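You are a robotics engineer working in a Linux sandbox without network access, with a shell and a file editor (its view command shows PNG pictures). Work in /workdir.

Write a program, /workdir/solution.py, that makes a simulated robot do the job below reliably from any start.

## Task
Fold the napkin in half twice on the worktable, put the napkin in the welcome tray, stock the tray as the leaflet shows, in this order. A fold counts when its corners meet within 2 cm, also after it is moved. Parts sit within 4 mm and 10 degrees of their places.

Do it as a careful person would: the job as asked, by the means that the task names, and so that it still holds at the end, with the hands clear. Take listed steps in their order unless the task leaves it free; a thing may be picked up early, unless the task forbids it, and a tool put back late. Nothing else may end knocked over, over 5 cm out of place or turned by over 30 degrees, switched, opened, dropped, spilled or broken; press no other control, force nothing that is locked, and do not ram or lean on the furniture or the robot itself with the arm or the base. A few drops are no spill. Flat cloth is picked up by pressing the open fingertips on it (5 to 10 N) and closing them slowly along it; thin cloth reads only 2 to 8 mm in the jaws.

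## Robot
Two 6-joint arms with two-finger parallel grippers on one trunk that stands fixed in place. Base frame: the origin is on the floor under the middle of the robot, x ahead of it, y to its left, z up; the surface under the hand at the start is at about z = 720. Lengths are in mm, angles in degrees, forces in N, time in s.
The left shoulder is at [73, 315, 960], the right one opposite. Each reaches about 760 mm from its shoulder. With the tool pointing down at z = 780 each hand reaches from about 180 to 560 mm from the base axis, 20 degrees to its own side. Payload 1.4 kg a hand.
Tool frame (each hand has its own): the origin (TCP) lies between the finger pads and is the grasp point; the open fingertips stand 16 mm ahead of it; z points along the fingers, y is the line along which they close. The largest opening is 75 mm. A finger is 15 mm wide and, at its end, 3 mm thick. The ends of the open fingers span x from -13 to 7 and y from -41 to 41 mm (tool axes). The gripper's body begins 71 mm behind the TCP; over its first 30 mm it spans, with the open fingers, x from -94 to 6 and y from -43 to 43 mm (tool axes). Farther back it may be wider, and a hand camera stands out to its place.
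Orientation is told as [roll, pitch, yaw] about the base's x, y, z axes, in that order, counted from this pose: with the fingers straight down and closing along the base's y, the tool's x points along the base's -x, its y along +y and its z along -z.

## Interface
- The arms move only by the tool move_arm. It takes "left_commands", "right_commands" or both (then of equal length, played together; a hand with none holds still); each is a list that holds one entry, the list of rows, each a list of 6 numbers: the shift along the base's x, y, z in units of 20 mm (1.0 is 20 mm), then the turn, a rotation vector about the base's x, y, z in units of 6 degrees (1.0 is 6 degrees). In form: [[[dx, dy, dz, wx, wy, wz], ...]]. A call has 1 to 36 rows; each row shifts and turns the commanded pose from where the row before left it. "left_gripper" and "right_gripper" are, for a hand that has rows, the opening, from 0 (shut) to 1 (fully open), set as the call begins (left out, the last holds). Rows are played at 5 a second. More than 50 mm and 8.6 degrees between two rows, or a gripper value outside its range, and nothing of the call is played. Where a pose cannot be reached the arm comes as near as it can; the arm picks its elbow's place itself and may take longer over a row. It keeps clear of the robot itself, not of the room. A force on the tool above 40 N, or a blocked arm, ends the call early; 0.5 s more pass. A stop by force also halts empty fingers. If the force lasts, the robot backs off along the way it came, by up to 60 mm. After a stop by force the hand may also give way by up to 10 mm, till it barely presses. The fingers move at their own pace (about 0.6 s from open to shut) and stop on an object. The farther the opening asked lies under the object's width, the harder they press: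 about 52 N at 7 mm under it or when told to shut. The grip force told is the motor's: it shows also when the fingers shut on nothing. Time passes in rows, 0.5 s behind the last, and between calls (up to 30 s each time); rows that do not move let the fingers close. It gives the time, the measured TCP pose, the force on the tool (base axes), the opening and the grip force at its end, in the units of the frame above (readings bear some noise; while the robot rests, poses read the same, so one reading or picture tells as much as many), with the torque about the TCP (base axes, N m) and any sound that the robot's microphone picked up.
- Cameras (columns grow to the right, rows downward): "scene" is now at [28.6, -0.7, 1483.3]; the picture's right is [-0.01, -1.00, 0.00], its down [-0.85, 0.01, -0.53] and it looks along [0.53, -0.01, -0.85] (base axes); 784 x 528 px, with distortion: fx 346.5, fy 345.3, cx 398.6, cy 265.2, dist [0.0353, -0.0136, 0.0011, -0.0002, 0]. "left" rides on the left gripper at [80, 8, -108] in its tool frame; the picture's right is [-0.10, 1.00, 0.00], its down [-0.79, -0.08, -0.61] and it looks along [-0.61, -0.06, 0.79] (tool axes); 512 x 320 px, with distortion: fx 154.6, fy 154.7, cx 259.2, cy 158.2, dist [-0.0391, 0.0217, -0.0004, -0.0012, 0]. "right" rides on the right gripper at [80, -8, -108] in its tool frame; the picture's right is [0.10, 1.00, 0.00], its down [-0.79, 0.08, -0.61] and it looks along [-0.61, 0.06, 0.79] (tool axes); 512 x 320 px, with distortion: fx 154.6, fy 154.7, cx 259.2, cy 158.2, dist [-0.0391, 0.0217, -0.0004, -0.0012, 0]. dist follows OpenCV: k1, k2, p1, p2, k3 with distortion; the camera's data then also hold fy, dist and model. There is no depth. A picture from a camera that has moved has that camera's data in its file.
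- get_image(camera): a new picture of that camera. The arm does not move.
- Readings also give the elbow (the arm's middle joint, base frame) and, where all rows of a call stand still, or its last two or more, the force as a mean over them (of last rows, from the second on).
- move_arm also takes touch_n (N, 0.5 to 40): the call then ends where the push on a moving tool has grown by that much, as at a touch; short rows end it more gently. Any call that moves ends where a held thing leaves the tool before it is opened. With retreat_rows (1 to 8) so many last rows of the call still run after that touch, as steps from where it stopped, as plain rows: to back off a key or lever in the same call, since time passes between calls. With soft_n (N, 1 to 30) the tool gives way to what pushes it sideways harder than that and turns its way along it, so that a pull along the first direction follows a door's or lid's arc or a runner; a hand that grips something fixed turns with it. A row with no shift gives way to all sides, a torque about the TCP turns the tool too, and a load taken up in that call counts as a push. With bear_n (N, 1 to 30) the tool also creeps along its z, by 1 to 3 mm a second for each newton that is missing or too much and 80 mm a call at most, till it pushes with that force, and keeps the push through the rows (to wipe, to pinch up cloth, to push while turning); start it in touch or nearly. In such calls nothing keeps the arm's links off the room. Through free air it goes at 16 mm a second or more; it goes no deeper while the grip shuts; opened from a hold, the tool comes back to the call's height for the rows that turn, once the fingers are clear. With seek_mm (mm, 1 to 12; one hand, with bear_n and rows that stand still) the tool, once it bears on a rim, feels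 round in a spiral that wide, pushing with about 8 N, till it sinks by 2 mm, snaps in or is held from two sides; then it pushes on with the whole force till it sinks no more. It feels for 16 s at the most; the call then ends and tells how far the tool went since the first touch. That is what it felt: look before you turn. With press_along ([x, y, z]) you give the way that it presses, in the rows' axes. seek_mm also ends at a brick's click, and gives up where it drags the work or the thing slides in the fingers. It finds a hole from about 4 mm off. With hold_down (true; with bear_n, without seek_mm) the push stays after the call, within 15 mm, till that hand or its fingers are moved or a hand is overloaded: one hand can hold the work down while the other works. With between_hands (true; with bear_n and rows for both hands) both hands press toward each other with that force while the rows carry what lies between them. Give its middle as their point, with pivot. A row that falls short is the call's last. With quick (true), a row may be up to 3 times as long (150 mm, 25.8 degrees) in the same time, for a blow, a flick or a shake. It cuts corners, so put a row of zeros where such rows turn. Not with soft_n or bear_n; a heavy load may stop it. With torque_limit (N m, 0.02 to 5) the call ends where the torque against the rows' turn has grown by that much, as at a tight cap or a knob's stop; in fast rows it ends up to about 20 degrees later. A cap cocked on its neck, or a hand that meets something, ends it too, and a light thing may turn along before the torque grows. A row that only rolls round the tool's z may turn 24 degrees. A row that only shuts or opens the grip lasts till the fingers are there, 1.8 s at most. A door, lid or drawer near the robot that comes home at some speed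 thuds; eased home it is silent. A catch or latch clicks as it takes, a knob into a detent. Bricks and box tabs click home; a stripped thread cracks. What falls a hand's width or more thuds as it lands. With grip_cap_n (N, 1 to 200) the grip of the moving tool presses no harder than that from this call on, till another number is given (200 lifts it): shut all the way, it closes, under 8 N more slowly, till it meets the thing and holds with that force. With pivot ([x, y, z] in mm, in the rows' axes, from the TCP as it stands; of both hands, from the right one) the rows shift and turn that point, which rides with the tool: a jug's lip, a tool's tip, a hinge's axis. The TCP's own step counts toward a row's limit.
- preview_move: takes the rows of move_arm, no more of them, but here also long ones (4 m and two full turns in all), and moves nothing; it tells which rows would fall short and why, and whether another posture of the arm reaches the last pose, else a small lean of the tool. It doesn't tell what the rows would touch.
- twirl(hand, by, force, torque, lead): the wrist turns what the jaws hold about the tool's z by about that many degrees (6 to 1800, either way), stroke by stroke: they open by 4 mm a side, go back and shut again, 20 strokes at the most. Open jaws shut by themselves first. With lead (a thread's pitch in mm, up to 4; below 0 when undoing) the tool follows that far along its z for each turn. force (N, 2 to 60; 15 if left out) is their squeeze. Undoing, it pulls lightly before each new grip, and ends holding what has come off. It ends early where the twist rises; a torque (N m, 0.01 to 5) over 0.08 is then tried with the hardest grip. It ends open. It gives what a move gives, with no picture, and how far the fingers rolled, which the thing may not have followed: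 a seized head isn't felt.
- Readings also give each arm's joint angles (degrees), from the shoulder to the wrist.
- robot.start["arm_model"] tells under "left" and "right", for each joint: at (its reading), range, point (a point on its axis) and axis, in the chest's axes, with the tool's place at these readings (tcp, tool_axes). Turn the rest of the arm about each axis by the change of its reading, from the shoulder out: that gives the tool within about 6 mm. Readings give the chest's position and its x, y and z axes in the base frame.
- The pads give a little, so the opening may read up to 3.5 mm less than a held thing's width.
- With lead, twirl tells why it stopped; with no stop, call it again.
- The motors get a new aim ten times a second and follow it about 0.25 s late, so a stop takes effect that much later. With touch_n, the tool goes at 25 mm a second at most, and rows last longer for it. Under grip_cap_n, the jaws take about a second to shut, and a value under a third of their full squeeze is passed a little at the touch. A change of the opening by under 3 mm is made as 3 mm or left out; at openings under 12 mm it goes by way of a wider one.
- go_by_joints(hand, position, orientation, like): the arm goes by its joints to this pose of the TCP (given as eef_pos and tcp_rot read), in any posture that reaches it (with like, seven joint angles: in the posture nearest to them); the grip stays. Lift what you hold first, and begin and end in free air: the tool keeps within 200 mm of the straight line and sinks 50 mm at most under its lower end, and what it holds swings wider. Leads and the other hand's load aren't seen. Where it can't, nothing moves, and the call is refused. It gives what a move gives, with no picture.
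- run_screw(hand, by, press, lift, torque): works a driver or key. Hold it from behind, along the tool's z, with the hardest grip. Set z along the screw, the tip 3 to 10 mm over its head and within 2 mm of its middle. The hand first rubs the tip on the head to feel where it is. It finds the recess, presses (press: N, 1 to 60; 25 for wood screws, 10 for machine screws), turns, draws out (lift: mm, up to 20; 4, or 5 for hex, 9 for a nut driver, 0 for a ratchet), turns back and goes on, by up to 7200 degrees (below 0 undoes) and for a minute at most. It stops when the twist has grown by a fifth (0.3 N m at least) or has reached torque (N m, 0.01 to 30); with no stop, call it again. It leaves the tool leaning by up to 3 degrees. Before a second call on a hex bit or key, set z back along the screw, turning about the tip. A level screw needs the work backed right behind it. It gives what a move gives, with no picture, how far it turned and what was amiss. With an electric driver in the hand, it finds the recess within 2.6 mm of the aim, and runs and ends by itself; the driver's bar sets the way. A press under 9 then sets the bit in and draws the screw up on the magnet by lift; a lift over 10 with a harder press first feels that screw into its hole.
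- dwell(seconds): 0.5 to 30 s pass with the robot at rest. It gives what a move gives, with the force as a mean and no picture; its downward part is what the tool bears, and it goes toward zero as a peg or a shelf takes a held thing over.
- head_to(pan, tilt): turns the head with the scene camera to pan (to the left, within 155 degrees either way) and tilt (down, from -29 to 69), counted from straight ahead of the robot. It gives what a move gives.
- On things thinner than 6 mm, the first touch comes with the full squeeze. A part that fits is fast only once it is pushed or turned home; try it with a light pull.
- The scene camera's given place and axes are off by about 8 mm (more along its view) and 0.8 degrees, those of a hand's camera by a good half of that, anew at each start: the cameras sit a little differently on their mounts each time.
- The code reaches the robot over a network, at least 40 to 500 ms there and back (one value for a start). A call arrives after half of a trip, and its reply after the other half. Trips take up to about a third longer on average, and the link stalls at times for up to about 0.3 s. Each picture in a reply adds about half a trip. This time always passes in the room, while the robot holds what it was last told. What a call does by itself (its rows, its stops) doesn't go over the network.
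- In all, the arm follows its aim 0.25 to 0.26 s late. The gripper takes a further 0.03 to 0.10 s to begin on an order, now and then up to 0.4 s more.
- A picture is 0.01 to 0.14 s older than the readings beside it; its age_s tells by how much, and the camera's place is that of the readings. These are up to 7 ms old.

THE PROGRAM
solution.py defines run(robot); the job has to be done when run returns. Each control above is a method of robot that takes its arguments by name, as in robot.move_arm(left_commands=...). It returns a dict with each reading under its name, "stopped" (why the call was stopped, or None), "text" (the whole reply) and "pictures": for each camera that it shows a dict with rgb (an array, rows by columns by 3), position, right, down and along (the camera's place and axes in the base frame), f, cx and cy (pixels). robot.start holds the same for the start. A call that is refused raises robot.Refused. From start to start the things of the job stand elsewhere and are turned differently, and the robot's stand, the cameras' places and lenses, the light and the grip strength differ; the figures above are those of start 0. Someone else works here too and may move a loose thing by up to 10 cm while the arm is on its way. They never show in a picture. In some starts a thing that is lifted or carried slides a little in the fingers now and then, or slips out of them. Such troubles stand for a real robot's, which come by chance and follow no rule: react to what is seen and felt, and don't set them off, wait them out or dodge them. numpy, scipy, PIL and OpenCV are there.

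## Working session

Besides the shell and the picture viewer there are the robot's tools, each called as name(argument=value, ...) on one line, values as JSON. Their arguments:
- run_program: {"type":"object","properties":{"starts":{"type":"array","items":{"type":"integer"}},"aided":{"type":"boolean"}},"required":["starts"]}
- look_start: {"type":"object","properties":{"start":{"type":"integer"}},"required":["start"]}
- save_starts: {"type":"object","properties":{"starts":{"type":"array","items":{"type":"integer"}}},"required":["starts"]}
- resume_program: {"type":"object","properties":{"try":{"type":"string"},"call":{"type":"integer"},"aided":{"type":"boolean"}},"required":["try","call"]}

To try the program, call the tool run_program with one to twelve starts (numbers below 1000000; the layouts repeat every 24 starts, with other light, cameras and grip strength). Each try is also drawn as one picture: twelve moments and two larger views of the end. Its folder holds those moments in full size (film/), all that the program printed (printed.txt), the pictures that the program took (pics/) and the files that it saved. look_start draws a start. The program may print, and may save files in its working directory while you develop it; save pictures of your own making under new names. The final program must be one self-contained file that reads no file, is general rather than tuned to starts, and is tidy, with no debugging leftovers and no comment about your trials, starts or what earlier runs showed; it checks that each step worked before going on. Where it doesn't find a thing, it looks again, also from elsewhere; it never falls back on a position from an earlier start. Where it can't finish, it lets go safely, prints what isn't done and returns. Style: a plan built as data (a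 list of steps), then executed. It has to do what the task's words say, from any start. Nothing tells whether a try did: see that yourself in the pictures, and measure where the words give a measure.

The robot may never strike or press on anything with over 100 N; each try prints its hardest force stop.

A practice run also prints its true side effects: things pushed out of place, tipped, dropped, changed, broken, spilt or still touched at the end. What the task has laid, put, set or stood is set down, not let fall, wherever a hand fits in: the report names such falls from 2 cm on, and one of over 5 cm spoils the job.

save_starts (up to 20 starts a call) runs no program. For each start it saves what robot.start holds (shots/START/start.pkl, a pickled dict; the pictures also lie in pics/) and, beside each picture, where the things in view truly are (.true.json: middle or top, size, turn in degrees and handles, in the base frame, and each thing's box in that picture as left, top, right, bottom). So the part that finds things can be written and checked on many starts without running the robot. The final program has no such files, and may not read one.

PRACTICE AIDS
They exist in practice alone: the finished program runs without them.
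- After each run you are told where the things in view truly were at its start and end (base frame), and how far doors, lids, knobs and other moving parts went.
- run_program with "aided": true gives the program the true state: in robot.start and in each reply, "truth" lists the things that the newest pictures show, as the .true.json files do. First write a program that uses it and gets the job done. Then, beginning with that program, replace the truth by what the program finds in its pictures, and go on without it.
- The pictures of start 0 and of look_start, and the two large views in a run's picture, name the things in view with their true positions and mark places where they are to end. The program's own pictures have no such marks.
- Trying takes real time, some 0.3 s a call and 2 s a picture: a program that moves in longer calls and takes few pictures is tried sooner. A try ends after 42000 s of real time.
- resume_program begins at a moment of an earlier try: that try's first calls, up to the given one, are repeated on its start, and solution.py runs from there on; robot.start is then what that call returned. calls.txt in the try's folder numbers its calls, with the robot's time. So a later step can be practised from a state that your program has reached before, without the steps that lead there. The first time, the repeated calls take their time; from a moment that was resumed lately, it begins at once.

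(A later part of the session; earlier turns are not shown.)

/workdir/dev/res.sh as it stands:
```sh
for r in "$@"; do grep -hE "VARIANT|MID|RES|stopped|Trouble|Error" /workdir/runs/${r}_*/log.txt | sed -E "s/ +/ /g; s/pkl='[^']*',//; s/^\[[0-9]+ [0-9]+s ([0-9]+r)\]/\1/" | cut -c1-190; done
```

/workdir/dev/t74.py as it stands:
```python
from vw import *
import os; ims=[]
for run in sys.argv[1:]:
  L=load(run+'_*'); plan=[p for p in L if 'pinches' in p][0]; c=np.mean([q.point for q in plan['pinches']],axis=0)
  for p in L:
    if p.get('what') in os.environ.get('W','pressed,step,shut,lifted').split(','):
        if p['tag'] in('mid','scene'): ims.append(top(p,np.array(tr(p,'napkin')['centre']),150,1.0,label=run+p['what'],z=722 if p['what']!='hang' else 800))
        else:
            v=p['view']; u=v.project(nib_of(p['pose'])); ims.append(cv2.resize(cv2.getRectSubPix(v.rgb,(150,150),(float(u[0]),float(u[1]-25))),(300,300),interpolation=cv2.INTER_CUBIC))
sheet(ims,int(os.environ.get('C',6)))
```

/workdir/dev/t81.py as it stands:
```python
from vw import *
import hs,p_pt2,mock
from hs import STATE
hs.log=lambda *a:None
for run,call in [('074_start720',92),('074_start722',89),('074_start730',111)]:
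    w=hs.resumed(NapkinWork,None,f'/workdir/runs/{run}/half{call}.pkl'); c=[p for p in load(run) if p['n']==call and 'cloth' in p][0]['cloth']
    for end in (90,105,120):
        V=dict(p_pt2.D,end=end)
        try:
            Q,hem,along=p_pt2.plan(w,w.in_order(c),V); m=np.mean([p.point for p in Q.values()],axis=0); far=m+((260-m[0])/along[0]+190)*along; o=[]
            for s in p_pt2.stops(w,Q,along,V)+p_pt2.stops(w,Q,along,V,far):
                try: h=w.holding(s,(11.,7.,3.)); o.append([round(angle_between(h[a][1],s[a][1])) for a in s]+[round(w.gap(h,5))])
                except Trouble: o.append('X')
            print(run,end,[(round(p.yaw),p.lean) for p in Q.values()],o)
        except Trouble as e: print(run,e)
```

```bash
cd /workdir/dev; sed -i 's|return \[stop((m+back)/2+60\*Z,0),stop(back+130\*Z,0)\]|return [stop(m+(back-m)*.1+70*Z,0),stop(m+(back-m)*.4+135*Z,0),stop(back+140*Z,0)]|; s/end=115/end=105/' p_pt2.py; timeout 500 python t81.py 2>&1 | grep " 105 " | cut -c1-220; cp p_pt2.py ../solution.py; echo "dict(pkl='074_start722/half89.pkl')" > variants.txt
```

```text
074_start720 105 [(-80, 45), (45, 40)] [[0, 0, 46], [0, 0, 46], [0, 0, 46], [0, 5, 43], [0, 0, 61], [10, 0, 58], [10, 0, 58]]
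074_start722 105 [(-37, 40), (89, 45)] [[5, 0, 38], [5, 0, 38], [0, 0, 46], [10, 0, 34], [0, 0, 61], [0, 0, 59], [0, 5, 61]]
074_start730 105 [(-31, 45), (94, 40)] [[10, 0, 29], [10, 0, 29], [5, 0, 38], [15, 0, 26], [0, 10, 66], 'X', 'X']
```

resume_program(try="074_start722", call=89, aided=true)

```text
start 722: the program ran to its end; ended at 274 s after 14 calls; force stops 0; side effects: welcome napkin is still touched; picture: runs/081_start722/film.png
truly, at the start (base frame, mm): napkin middle [507.0, 90.0, 742.0], its own corners [[512.0, 88.0, 720.0], [553.0, 10.0, 725.0], [451.0, 56.0, 721.0], [514.0, 182.0, 721.0]], 20% lying open; worktable top [710.0, 45.0, 720.0], turned -90.0 degrees; welcome tray top [589.0, -256.0, 726.0], turned 158.0 degrees; welcome tray middle [565.0, -314.0, 734.0], turned 158.0 degrees; schnapps flask middle [622.0, 447.0, 790.0], turned -78.0 degrees; cranberry jam jar middle [638.0, 369.0, 753.0], turned -78.0 degrees; apricot jam jar middle [387.0, 305.0, 753.0], turned -1.0 degrees; little honey jar middle [565.0, 354.0, 753.0], turned -78.0 degrees; pewter cup middle [501.0, 464.0, 751.0], turned 85.0 degrees; pewter cup middle [429.0, 436.0, 751.0], turned -13.0 degrees; souvenir cow bell middle [446.0, 292.0, 757.0], turned 97.0 degrees; wooden heart middle [394.0, 359.0, 759.0], turned -172.0 degrees; pantry board middle [522.0, 386.0, 724.0], turned -78.0 degrees
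truly, at the end (base frame, mm): napkin middle [321.0, -21.0, 779.0], its own corners [[387.0, 89.0, 721.0], [218.0, 0.0, 851.0], [226.0, 7.0, 877.0], [390.0, 88.0, 725.0]], 32% lying open; worktable top [710.0, 45.0, 720.0], turned -90.0 degrees; welcome tray middle [565.0, -314.0, 734.0], turned 158.0 degrees; schnapps flask middle [622.0, 447.0, 790.0], turned -78.0 degrees; cranberry jam jar middle [638.0, 369.0, 753.0], turned -78.0 degrees; apricot jam jar middle [387.0, 305.0, 753.0], turned -1.0 degrees; little honey jar middle [565.0, 354.0, 753.0], turned -78.0 degrees; pewter cup middle [501.0, 464.0, 751.0], turned 85.0 degrees; pewter cup middle [429.0, 436.0, 751.0], turned -13.0 degrees; souvenir cow bell middle [446.0, 292.0, 757.0], turned 97.0 degrees; wooden heart middle [394.0, 359.0, 759.0], turned -172.0 degrees
EXC e 1223, in carry
    poses = [self.holding(stop, (11.0, 7.0, 3.0)) for stop in stops]
             ~~~~~~~~~~~~^^^^^^^^^^^^^^^^^^^^^^^^
  File "/workdir/dev/sol.py", line 1220, in holding
    raise Trouble('the hands cannot hold the napkin there')
sol.Trouble: the hands cannot hold the napkin there
```

```bash
cd /workdir/dev; bash res.sh 081; W=hang,down,fold2 C=7 python t74.py 081
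```

```text
1r VARIANT dict(pkl='074_start722/half89.pkl')
3r MID plan [(-37, 40), (89, 45)] held [[-17.0, -22.0, 4.0], [-20.0, -13.0, 3.0]] pair2 [-3.4 -2.4 -4. ]
21r MID pressed 49.7 [1.6 7.6 1.8] 43.6 [ 2.8 -2. -0.2]
54r MID shut 4.0 [5.7 7.4 1.6] 5.4 [ 6.9 -3.3 -0.4]
65r MID lifted 3.6 [-2.9 12.1 31.5] 2.5 [-5.3 -2.9 26.2]
89r MID hang [[-5, -19, 12], [-15, -16, -14]] [[175, -36, 1], [178, -34, 5]] [3.6, 2.5] nib [237.4 -9.1 865. ]
 raise Trouble('the hands cannot hold the napkin there')
sol.Trouble: the hands cannot hold the napkin there
```

View /workdir/dev/a.png

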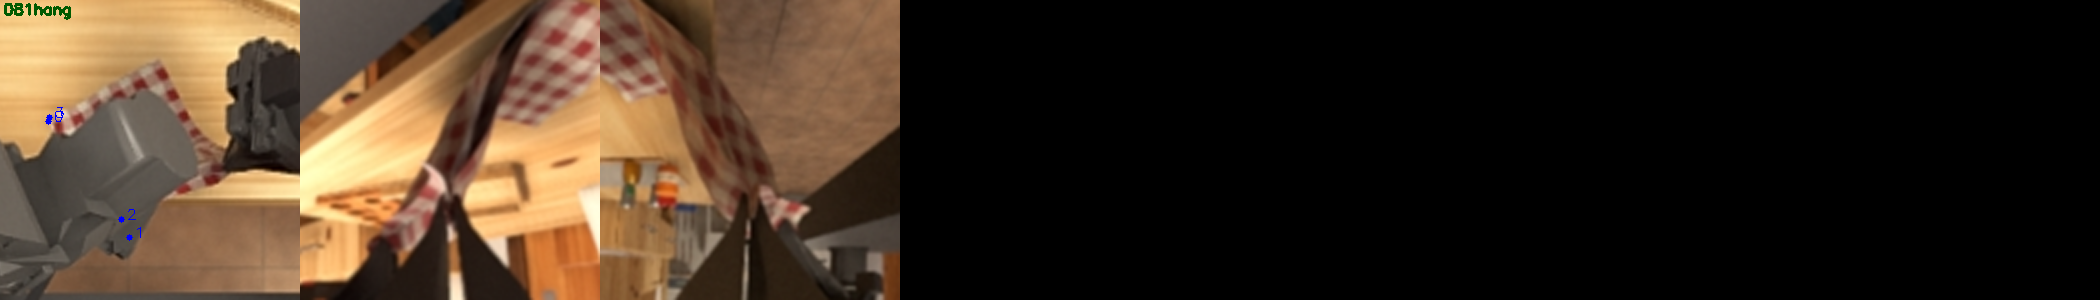

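```bash
cd /workdir/dev; wc -l src/*.py; cat src/a_geometry.py src/b_table.py
```

```text
  220 src/a_geometry.py
  159 src/b_table.py
  347 src/c_arms.py
   48 src/d_room.py
   31 src/e_tray.py
  164 src/g_cloth.py
  127 src/k_hands.py
  481 src/m_napkin.py
 1577 total
"""Folds the napkin twice, lays it in the welcome tray and stocks the tray as the leaflet shows.

Lengths are in mm. A pose is a pair (position, rotation matrix). The head camera, levelled on the
table's edges, gives a map of the table top. Hand pictures are matched to that map, which tells
where the soft arms truly are; all work is done in the frame of that map.
"""
import cmath
import copy
import itertools
import math
from dataclasses import dataclass, field, replace

import cv2
import numpy as np
from scipy import ndimage
from scipy.optimize import least_squares, minimize
from scipy.spatial.transform import Rotation

# ---------------------------------------------------------------- geometry

X, Y, Z = np.eye(3)
DOWN = np.diag([-1.0, 1.0, -1.0])
JOINTS = [0, 1, 3, 4, 5, 6]


class Trouble(Exception):
    """A step did not work out."""


def first(candidates, complaint):
    """The first candidate that is not None."""
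    for candidate in candidates:
        if candidate is not None:
            return candidate
    raise Trouble(complaint)


def norm(v):
    return math.sqrt(np.vdot(v, v))


def clamp(value, low=-1.0, high=1.0):
    return min(max(value, low), high)


def unit(v):
    v = np.asarray(v, float)
    return v / max(norm(v), 1e-9)


def flat(v):
    return np.array([v[0], v[1], 0.0])


def at_height(p, z):
    return np.array([p[0], p[1], z], float)


def heading(degrees):
    return np.array([np.cos(np.radians(degrees)), np.sin(np.radians(degrees)), 0.0])


def bearing(v):
    return float(np.degrees(np.arctan2(v[1], v[0])))


def wrap(degrees, period=360.0):
    return (degrees + period / 2) % period - period / 2


def turn(vector):
    return cv2.Rodrigues(np.asarray(vector, float))[0]


def turn_of(R):
    return Rotation.from_matrix(R).as_rotvec()


def angle_between(R, S):
    return float(np.degrees(np.arccos(np.clip((np.trace(R.T @ S) - 1) / 2, -1, 1))))


def tool(yaw, lean=0.0, roll=0.0):
    """Fingers down, the camera behind them as seen along `yaw`, the tips leaning ahead by `lean`."""
    return turn(math.radians(yaw) * Z) @ turn(-math.radians(lean) * Y) @ turn(math.radians(roll) * X) @ DOWN


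def blend(a, b, t):
    return a[0] + t * (b[0] - a[0]), turn(t * turn_of(b[1] @ a[1].T)) @ a[1]


def shifted(pose, by):
    return pose[0] + by, pose[1]


class Chain:
    """An arm's kinematics: a swing, three joints in an upright plane, a bend and a roll."""

    def __init__(self, model, chest):
        P = np.array(model['point'], float)[JOINTS] + chest
        A = np.array([unit(a) for a in np.array(model['axis'], float)[JOINTS]])
        p = np.array(model['tcp'], float) + chest
        R = Rotation.from_matrix(np.array(model['tool_axes']).T).as_matrix()
        for i, a in enumerate(np.radians(model['at'])[JOINTS]):
            back = turn(-a * A[i])
            P[i + 1:] = P[i] + (P[i + 1:] - P[i]) @ back.T
            A[i + 1:] = A[i + 1:] @ back.T
            p, R = P[i] + back @ (p - P[i]), back @ R
        P[1:, 1] = P[0, 1]
        P[5, 2] = P[4, 2]
        self.P, self.A, self.p, self.R = P, np.round(A), p, R
        self.links = [complex(b[2] - a[2], b[0] - a[0]) for a, b in ((P[1], P[2]), (P[2], P[3]), (P[3], P[5]))]
        self.low, self.high = np.radians(np.array(model['range'])[JOINTS]).T
        self.base = flat(P[0])

    def frames(self, q):
        """The tool's pose, and a point and the axis of each joint."""
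        R, t = np.eye(3), np.zeros(3)
        P, A = np.zeros((6, 3)), np.zeros((6, 3))
        for i in range(6):
            P[i], A[i] = R @ self.P[i] + t, R @ self.A[i]
            R = R @ turn(q[i] * self.A[i])
            t = P[i] - R @ self.P[i]
        return R @ self.p + t, R @ self.R, P, A

    def pose(self, q):
        return self.frames(q)[:2]

    def solve(self, pose, margin=2.0):
        """Joint angles for a pose, `margin` degrees inside their ranges (the elbow thrice that); None if there are none."""
        R = pose[1] @ self.R.T
        wrist = pose[0] + R @ (self.P[5] - self.p)
        swing = math.atan2(wrist[1] - self.base[1], wrist[0] - self.base[0])
        M = turn(-swing * Z) @ R
        s = self.A[4][0]
        pitch, bend, roll = math.atan2(s * M[0, 1], s * M[2, 1]), math.acos(clamp(M[1, 1])), math.atan2(s * M[1, 0], -s * M[1, 2])
        upper, fore, hand = self.links
        aim = complex(wrist[2] - self.P[1][2], math.hypot(*(wrist - self.base)[:2]) + self.base[0] - self.P[1][0])
        aim -= hand * cmath.exp(1j * pitch)
        cosine = (abs(aim) ** 2 - abs(upper) ** 2 - abs(fore) ** 2) / (2 * abs(upper * fore))
        elbow = math.acos(clamp(cosine)) - cmath.phase(fore / upper)
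        shoulder = cmath.phase(aim / (upper + fore * cmath.exp(1j * elbow)))
        q = np.array([swing * self.A[0][2], shoulder, elbow, math.remainder(pitch - shoulder - elbow, math.tau), bend, roll])
        room = math.radians(margin)
        inside = (q >= self.low + room).all() and (q <= self.high - room).all() and elbow >= self.low[2] + 3 * room
        return q if inside and abs(cosine) < 1 else None


class View:
    """A picture with its camera."""

    def __init__(self, picture):
        self.rgb = picture['rgb']
        self.p = np.array(picture['position'], float)
        axes = np.array([picture['right'], picture['down'], picture['along']], float)
        self.R = Rotation.from_matrix(axes.T).as_matrix()
        self.K = np.array([[picture['f'], 0, picture['cx']], [0, picture['fy'], picture['cy']], [0, 0, 1.0]])
        self.dist = np.array(picture['dist'], float)

    def placed(self, p, R):
        view = copy.copy(self)
        view.p, view.R = p, R
        return view

    def moved(self, shift, spin=np.zeros(3)):
        return self.placed(self.p + shift, turn(spin) @ self.R)

    def project(self, points):
        c = (np.asarray(points, float) - self.p) @ self.R
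        z = np.maximum(c[..., 2], 1e-3)
        x, y = np.clip(c[..., 0] / z, -3, 3), np.clip(c[..., 1] / z, -3, 3)
        k1, k2, p1, p2 = self.dist[:4]
        r2 = np.minimum(x * x + y * y, 4.0)
        g = 1 + k1 * r2 + k2 * r2 * r2
        u = x * g + 2 * p1 * x * y + p2 * (r2 + 2 * x * x)
        v = y * g + p1 * (r2 + 2 * y * y) + 2 * p2 * x * y
        return np.stack([u * self.K[0, 0] + self.K[0, 2], v * self.K[1, 1] + self.K[1, 2]], -1)

    def rays(self, uv):
        uv = np.asarray(uv, float)
        n = cv2.undistortPointsIter(uv.reshape(-1, 1, 2), self.K, self.dist, None, None, (3, 20, 1e-6)).reshape(-1, 2)
        return (np.c_[n, np.ones(len(n))] @ self.R.T).reshape(uv.shape[:-1] + (3,))

    def on_plane(self, uv, z):
        d = self.rays(uv)
        return self.p + d * ((z - self.p[2]) / d[..., 2:])

    def shows(self, uv, pad=2):
        h, w = self.rgb.shape[:2]
        return (uv[..., 0] > pad) & (uv[..., 0] < w - 1 - pad) & (uv[..., 1] > pad) & (uv[..., 1] < h - 1 - pad)


def sample(image, uv):
    grid = uv.astype(np.float32) if uv.ndim == 3 else uv.astype(np.float32).reshape(1, -1, 2)
    out = cv2.remap(image, grid[..., 0], grid[..., 1], cv2.INTER_LINEAR, borderMode=cv2.BORDER_REPLICATE)
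    return out.reshape(uv.shape[:-1] + image.shape[2:])


def blur(image, sigma):
    return cv2.GaussianBlur(np.asarray(image, np.float32), (0, 0), sigma)


def local_mean(image, mask, sigma):
    return blur(image * mask, sigma) / (blur(mask, sigma) + 1e-6)


def logs(rgb):
    return np.log(rgb.astype(np.float32) + 8)


def disc(radius):
    return cv2.getStructuringElement(cv2.MORPH_ELLIPSE, (2 * radius + 1, 2 * radius + 1))


def grow(mask, radius):
    return cv2.dilate(mask.astype(np.uint8), disc(radius)) > 0


def shrink(mask, radius):
    return cv2.erode(mask.astype(np.uint8), disc(radius)) > 0
# ---------------------------------------------------------------- the table as a map

TABLE_Z = 720.0
TABLE_SIZE = np.array([800.0, 1230.0])
TABLE_THICK = 25.0
CELL = 2.0


def find_edge(view, middle, out, half, search):
    """Pixels on the straight edge near `middle` at which wood ends towards `out`."""
    along = np.cross(out, Z)
    s, t = np.arange(-search, search + 1.0), np.linspace(-half, half, 90)
    columns = np.arange(len(t))
    uv = view.project(middle + s[:, None, None] * out + t[None, :, None] * along)
    light = blur(logs(view.rgb)[..., :2].mean(-1), 0.6)
    drop = -np.gradient(blur(sample(light, uv), 0.8), axis=0) * view.shows(uv)
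    yellow = blur(sample(view.rgb[..., 1].astype(np.float32) - view.rgb[..., 2], uv), 2)
    merit = np.clip(drop, 0, 0.06) * np.clip(np.roll(yellow, 12, axis=0) / 45, 0, 1) ** 2
    lines = np.concatenate([np.clip(np.arange(len(s))[:, None] + np.round(slope * t).astype(int), 0, len(s) - 1)
                            for slope in np.linspace(-0.06, 0.06, 49)])
    rows = np.clip(lines[merit[lines, columns].sum(1).argmax()] + np.arange(-4, 5)[:, None], 0, len(s) - 1)
    w = np.maximum(drop[rows, columns], 0) ** 3
    good = w.max(0) > 0.012 ** 3
    if good.sum() < 5:
        raise Trouble('an edge of the table is not seen')
    at = (w * s[rows]).sum(0)[good] / w.sum(0)[good]
    return view.project(middle + at[:, None] * out + t[good, None] * along)


def level_on_table(view):
    """The head's view, corrected so that the table has its true shape, and the table's middle."""
    deep, wide = TABLE_SIZE
    under = TABLE_Z - TABLE_THICK
    near = find_edge(view, np.array([280, 0, under]), -X, 480, 120)
    x = np.median(view.on_plane(near, under)[:, 0])
    right = find_edge(view, np.array([x + deep / 2, -wide / 2 - 20, TABLE_Z]), -Y, deep / 2 - 20, 220)
    y = np.median(view.on_plane(right, TABLE_Z)[:, 1])
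    left = find_edge(view, np.array([x + deep / 2, y + wide, TABLE_Z]), Y, deep / 2 - 20, 50)
    far = find_edge(view, np.array([x + deep, y + 220, TABLE_Z]), X, 180, 50)
    edges = [(near, under, 0, -deep / 2, 1.0), (right, TABLE_Z, 1, -wide / 2, 1.0),
             (left, TABLE_Z, 1, wide / 2, 1.0), (far, TABLE_Z, 0, deep / 2, 3.0)]

    def gaps(a):
        v = view.moved(a[:3], np.radians(a[3:6]))
        spin = turn(np.radians(a[8]) * Z)
        return [(((v.on_plane(uv, z) - flat(a[6:8])) @ spin)[:, k] - at) / spread for uv, z, k, at, spread in edges]

    a = np.r_[np.zeros(6), x + deep / 2, y + wide / 2, 0]
    for loss in ('soft_l1', 'cauchy'):
        a = least_squares(lambda a: np.concatenate(gaps(a) + [a[:3] / 8, a[3:6] / 0.7, a[8:] / 0.3]),
                          a, loss=loss, f_scale=1.5).x
    if min((np.abs(g) < 1.5).sum() for g in gaps(a)[:3]) < 45 or abs(a[2]) > 45 or norm(a[3:6]) > 3.5:
        raise Trouble("the table's edges do not fit together")
    return view.moved(a[:3], np.radians(a[3:6])), a[6:8]


def bare_wood(rgb, seen):
    """Where a picture from above shows wood, knots included."""
    L = logs(rgb)
    red, yellow, light = blur(L[..., 0] - L[..., 1], 0.8), blur(L[..., 1] - L[..., 2], 0.8), L[..., 1]
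    warm = seen & (yellow > 0.2) & (red > -0.05) & (light > 4.0)
    if warm.sum() < 50:
        return warm
    red0, yellow0 = np.median(red[warm]), np.median(yellow[warm])
    wood = seen & (np.abs(red - red0) < 0.16) & (np.abs(yellow - yellow0) < 0.2) & (light > 3.8)
    _, labels, stats, _ = cv2.connectedComponentsWithStats((~wood).astype(np.uint8))
    for i in np.flatnonzero(stats[:, 4] < 330):
        left, top, w, h = stats[i, :4]
        box = np.s_[top:top + h, left:left + w]
        spot = labels[box] == i
        r = red[box][spot]
        if i and r.mean() > red0 and r.max() < red0 + 0.6 and yellow[box][spot].min() > 0.1 and seen[box][spot].all():
            wood[box] |= spot
    return shrink(wood, 2)


def grain(light, mask, fine, coarse):
    """The wood's pattern, free of shadows and exposure."""
    m = mask.astype(np.float32)

    def mean(a, sigma):
        return blur(a * m, sigma) / (blur(m, sigma) + 1e-4)

    band = (mean(light, fine) - mean(light, coarse)) * m
    return band / np.sqrt(mean(band * band, 3 * coarse) + 0.012 ** 2)


def brightness(rgb):
    return logs(rgb)[..., 1:].mean(-1)


class TableMap:
    """The table top from straight above."""

    def __init__(self, middle):
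        self.low, self.high = middle - TABLE_SIZE / 2, middle + TABLE_SIZE / 2
        x, y = np.meshgrid(*[np.arange(a, b - 1e-6, CELL) for a, b in zip(self.low, self.high)], indexing='ij')
        self.points = np.stack([x, y, np.full(x.shape, TABLE_Z)], -1)
        self.light = np.zeros(x.shape, np.float32)
        self.known = np.zeros(x.shape, bool)

    def add(self, view, covered):
        """Takes in the bare wood of a head picture where the map has none yet."""
        uv = view.project(self.points)
        rgb = sample(view.rgb.astype(np.float32), uv)
        bare = bare_wood(rgb, view.shows(uv)) & ~covered
        bare[:3] = bare[-3:] = bare[:, :3] = bare[:, -3:] = False
        light, both = brightness(rgb), bare & self.known
        light += blur((self.light - light) * both, 12) / (blur(both, 12) + 1e-4)
        self.light = np.where(self.known, self.light, light)
        self.known |= bare

    def locate(self, view, covered, search):
        """A hand's view moved to where it fits the map, how well it fits and the spread of its pose."""
        reach = min(2.3 * (view.p[2] - TABLE_Z), 420)
        (i, j), n = ((view.p[:2] - self.low) / CELL).astype(int), int(reach / CELL)
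        box = np.s_[max(i - n, 0):max(i + n, 0), max(j - n, 0):max(j + n, 0)]
        P, light = self.points[box], self.light[box]
        if min(light.shape) < 20:
            return view, 0.0, None
        usable = self.known[box] & ~covered[box] & (np.linalg.norm(P[..., :2] - view.p[:2], axis=-1) < reach)
        rgb = view.rgb.astype(np.float32)
        coloured = shrink(np.ptp(cv2.blur(rgb, (3, 3)), axis=-1) > 22, 2).astype(np.float32)

        def from_above(v, image, k=1):
            uv = v.project(P[::k, ::k])
            return sample(image, uv), v.shows(uv) & ((P[::k, ::k] - v.p) @ v.R[:, 2] > 20) & (sample(coloured, uv) > 0.9)

        if search:
            pad, soft, tries = 8, blur(brightness(rgb), 0.8), []
            target = np.pad(grain(cv2.blur(light, (2, 2))[::2, ::2], usable[::2, ::2], 0.8, 4), pad)
            back = -134 * view.R[:, 2]
            for spin in np.radians(list(itertools.product(np.arange(-6, 7, 2), repeat=3))):
                v = view.moved(turn(spin) @ back - back, spin)
                pattern = np.clip(grain(*from_above(v, soft, 2), 0.8, 4), -2, 2)
                _, top, _, at = cv2.minMaxLoc(cv2.matchTemplate(target, pattern, cv2.TM_CCORR))
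                tries.append((top, v.moved((flat(at[::-1]) - flat([pad, pad])) * 2 * CELL)))
            view = max(tries, key=lambda t: t[0])[1]
        for fine, coarse, rounds in ((2.5, 10, 5), (1.2, 5, 8)):
            image, seen = from_above(view, rgb)
            wood = bare_wood(image, seen) & usable
            use = shrink(wood, 1)
            if use.sum() < 400:
                return view, 0.0, None
            a = grain(light, wood, fine, coarse)
            for _ in range(rounds):
                b = grain(brightness(from_above(view, rgb)[0]), wood, fine, coarse)
                gx, gy = (g[use] for g in np.gradient((a + b) / 2, CELL))
                d = (P - view.p)[use]
                n = np.c_[gx, gy, -(gx * d[:, 0] + gy * d[:, 1]) / d[:, 2]]
                J, e = np.c_[n, np.cross(d, n)], (b - a)[use]
                w = 1 / (1 + (blur((b - a) ** 2, 4)[use] / 0.4) ** 2) / (1 + e * e)
                H = (J * w[:, None]).T @ J + np.diag([0.3, 0.3, 0.3, 3e3, 3e3, 3e3])
                step = np.linalg.solve(H, J.T @ (w * e))
                view = view.moved(step[:3], step[3:])
                if norm(step[:3]) < 0.1:
                    break
        fit = (a * b)[use].mean() / np.sqrt((a * a)[use].mean() * (b * b)[use].mean())
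        return view, float(fit), 20 * np.linalg.inv(H)
```

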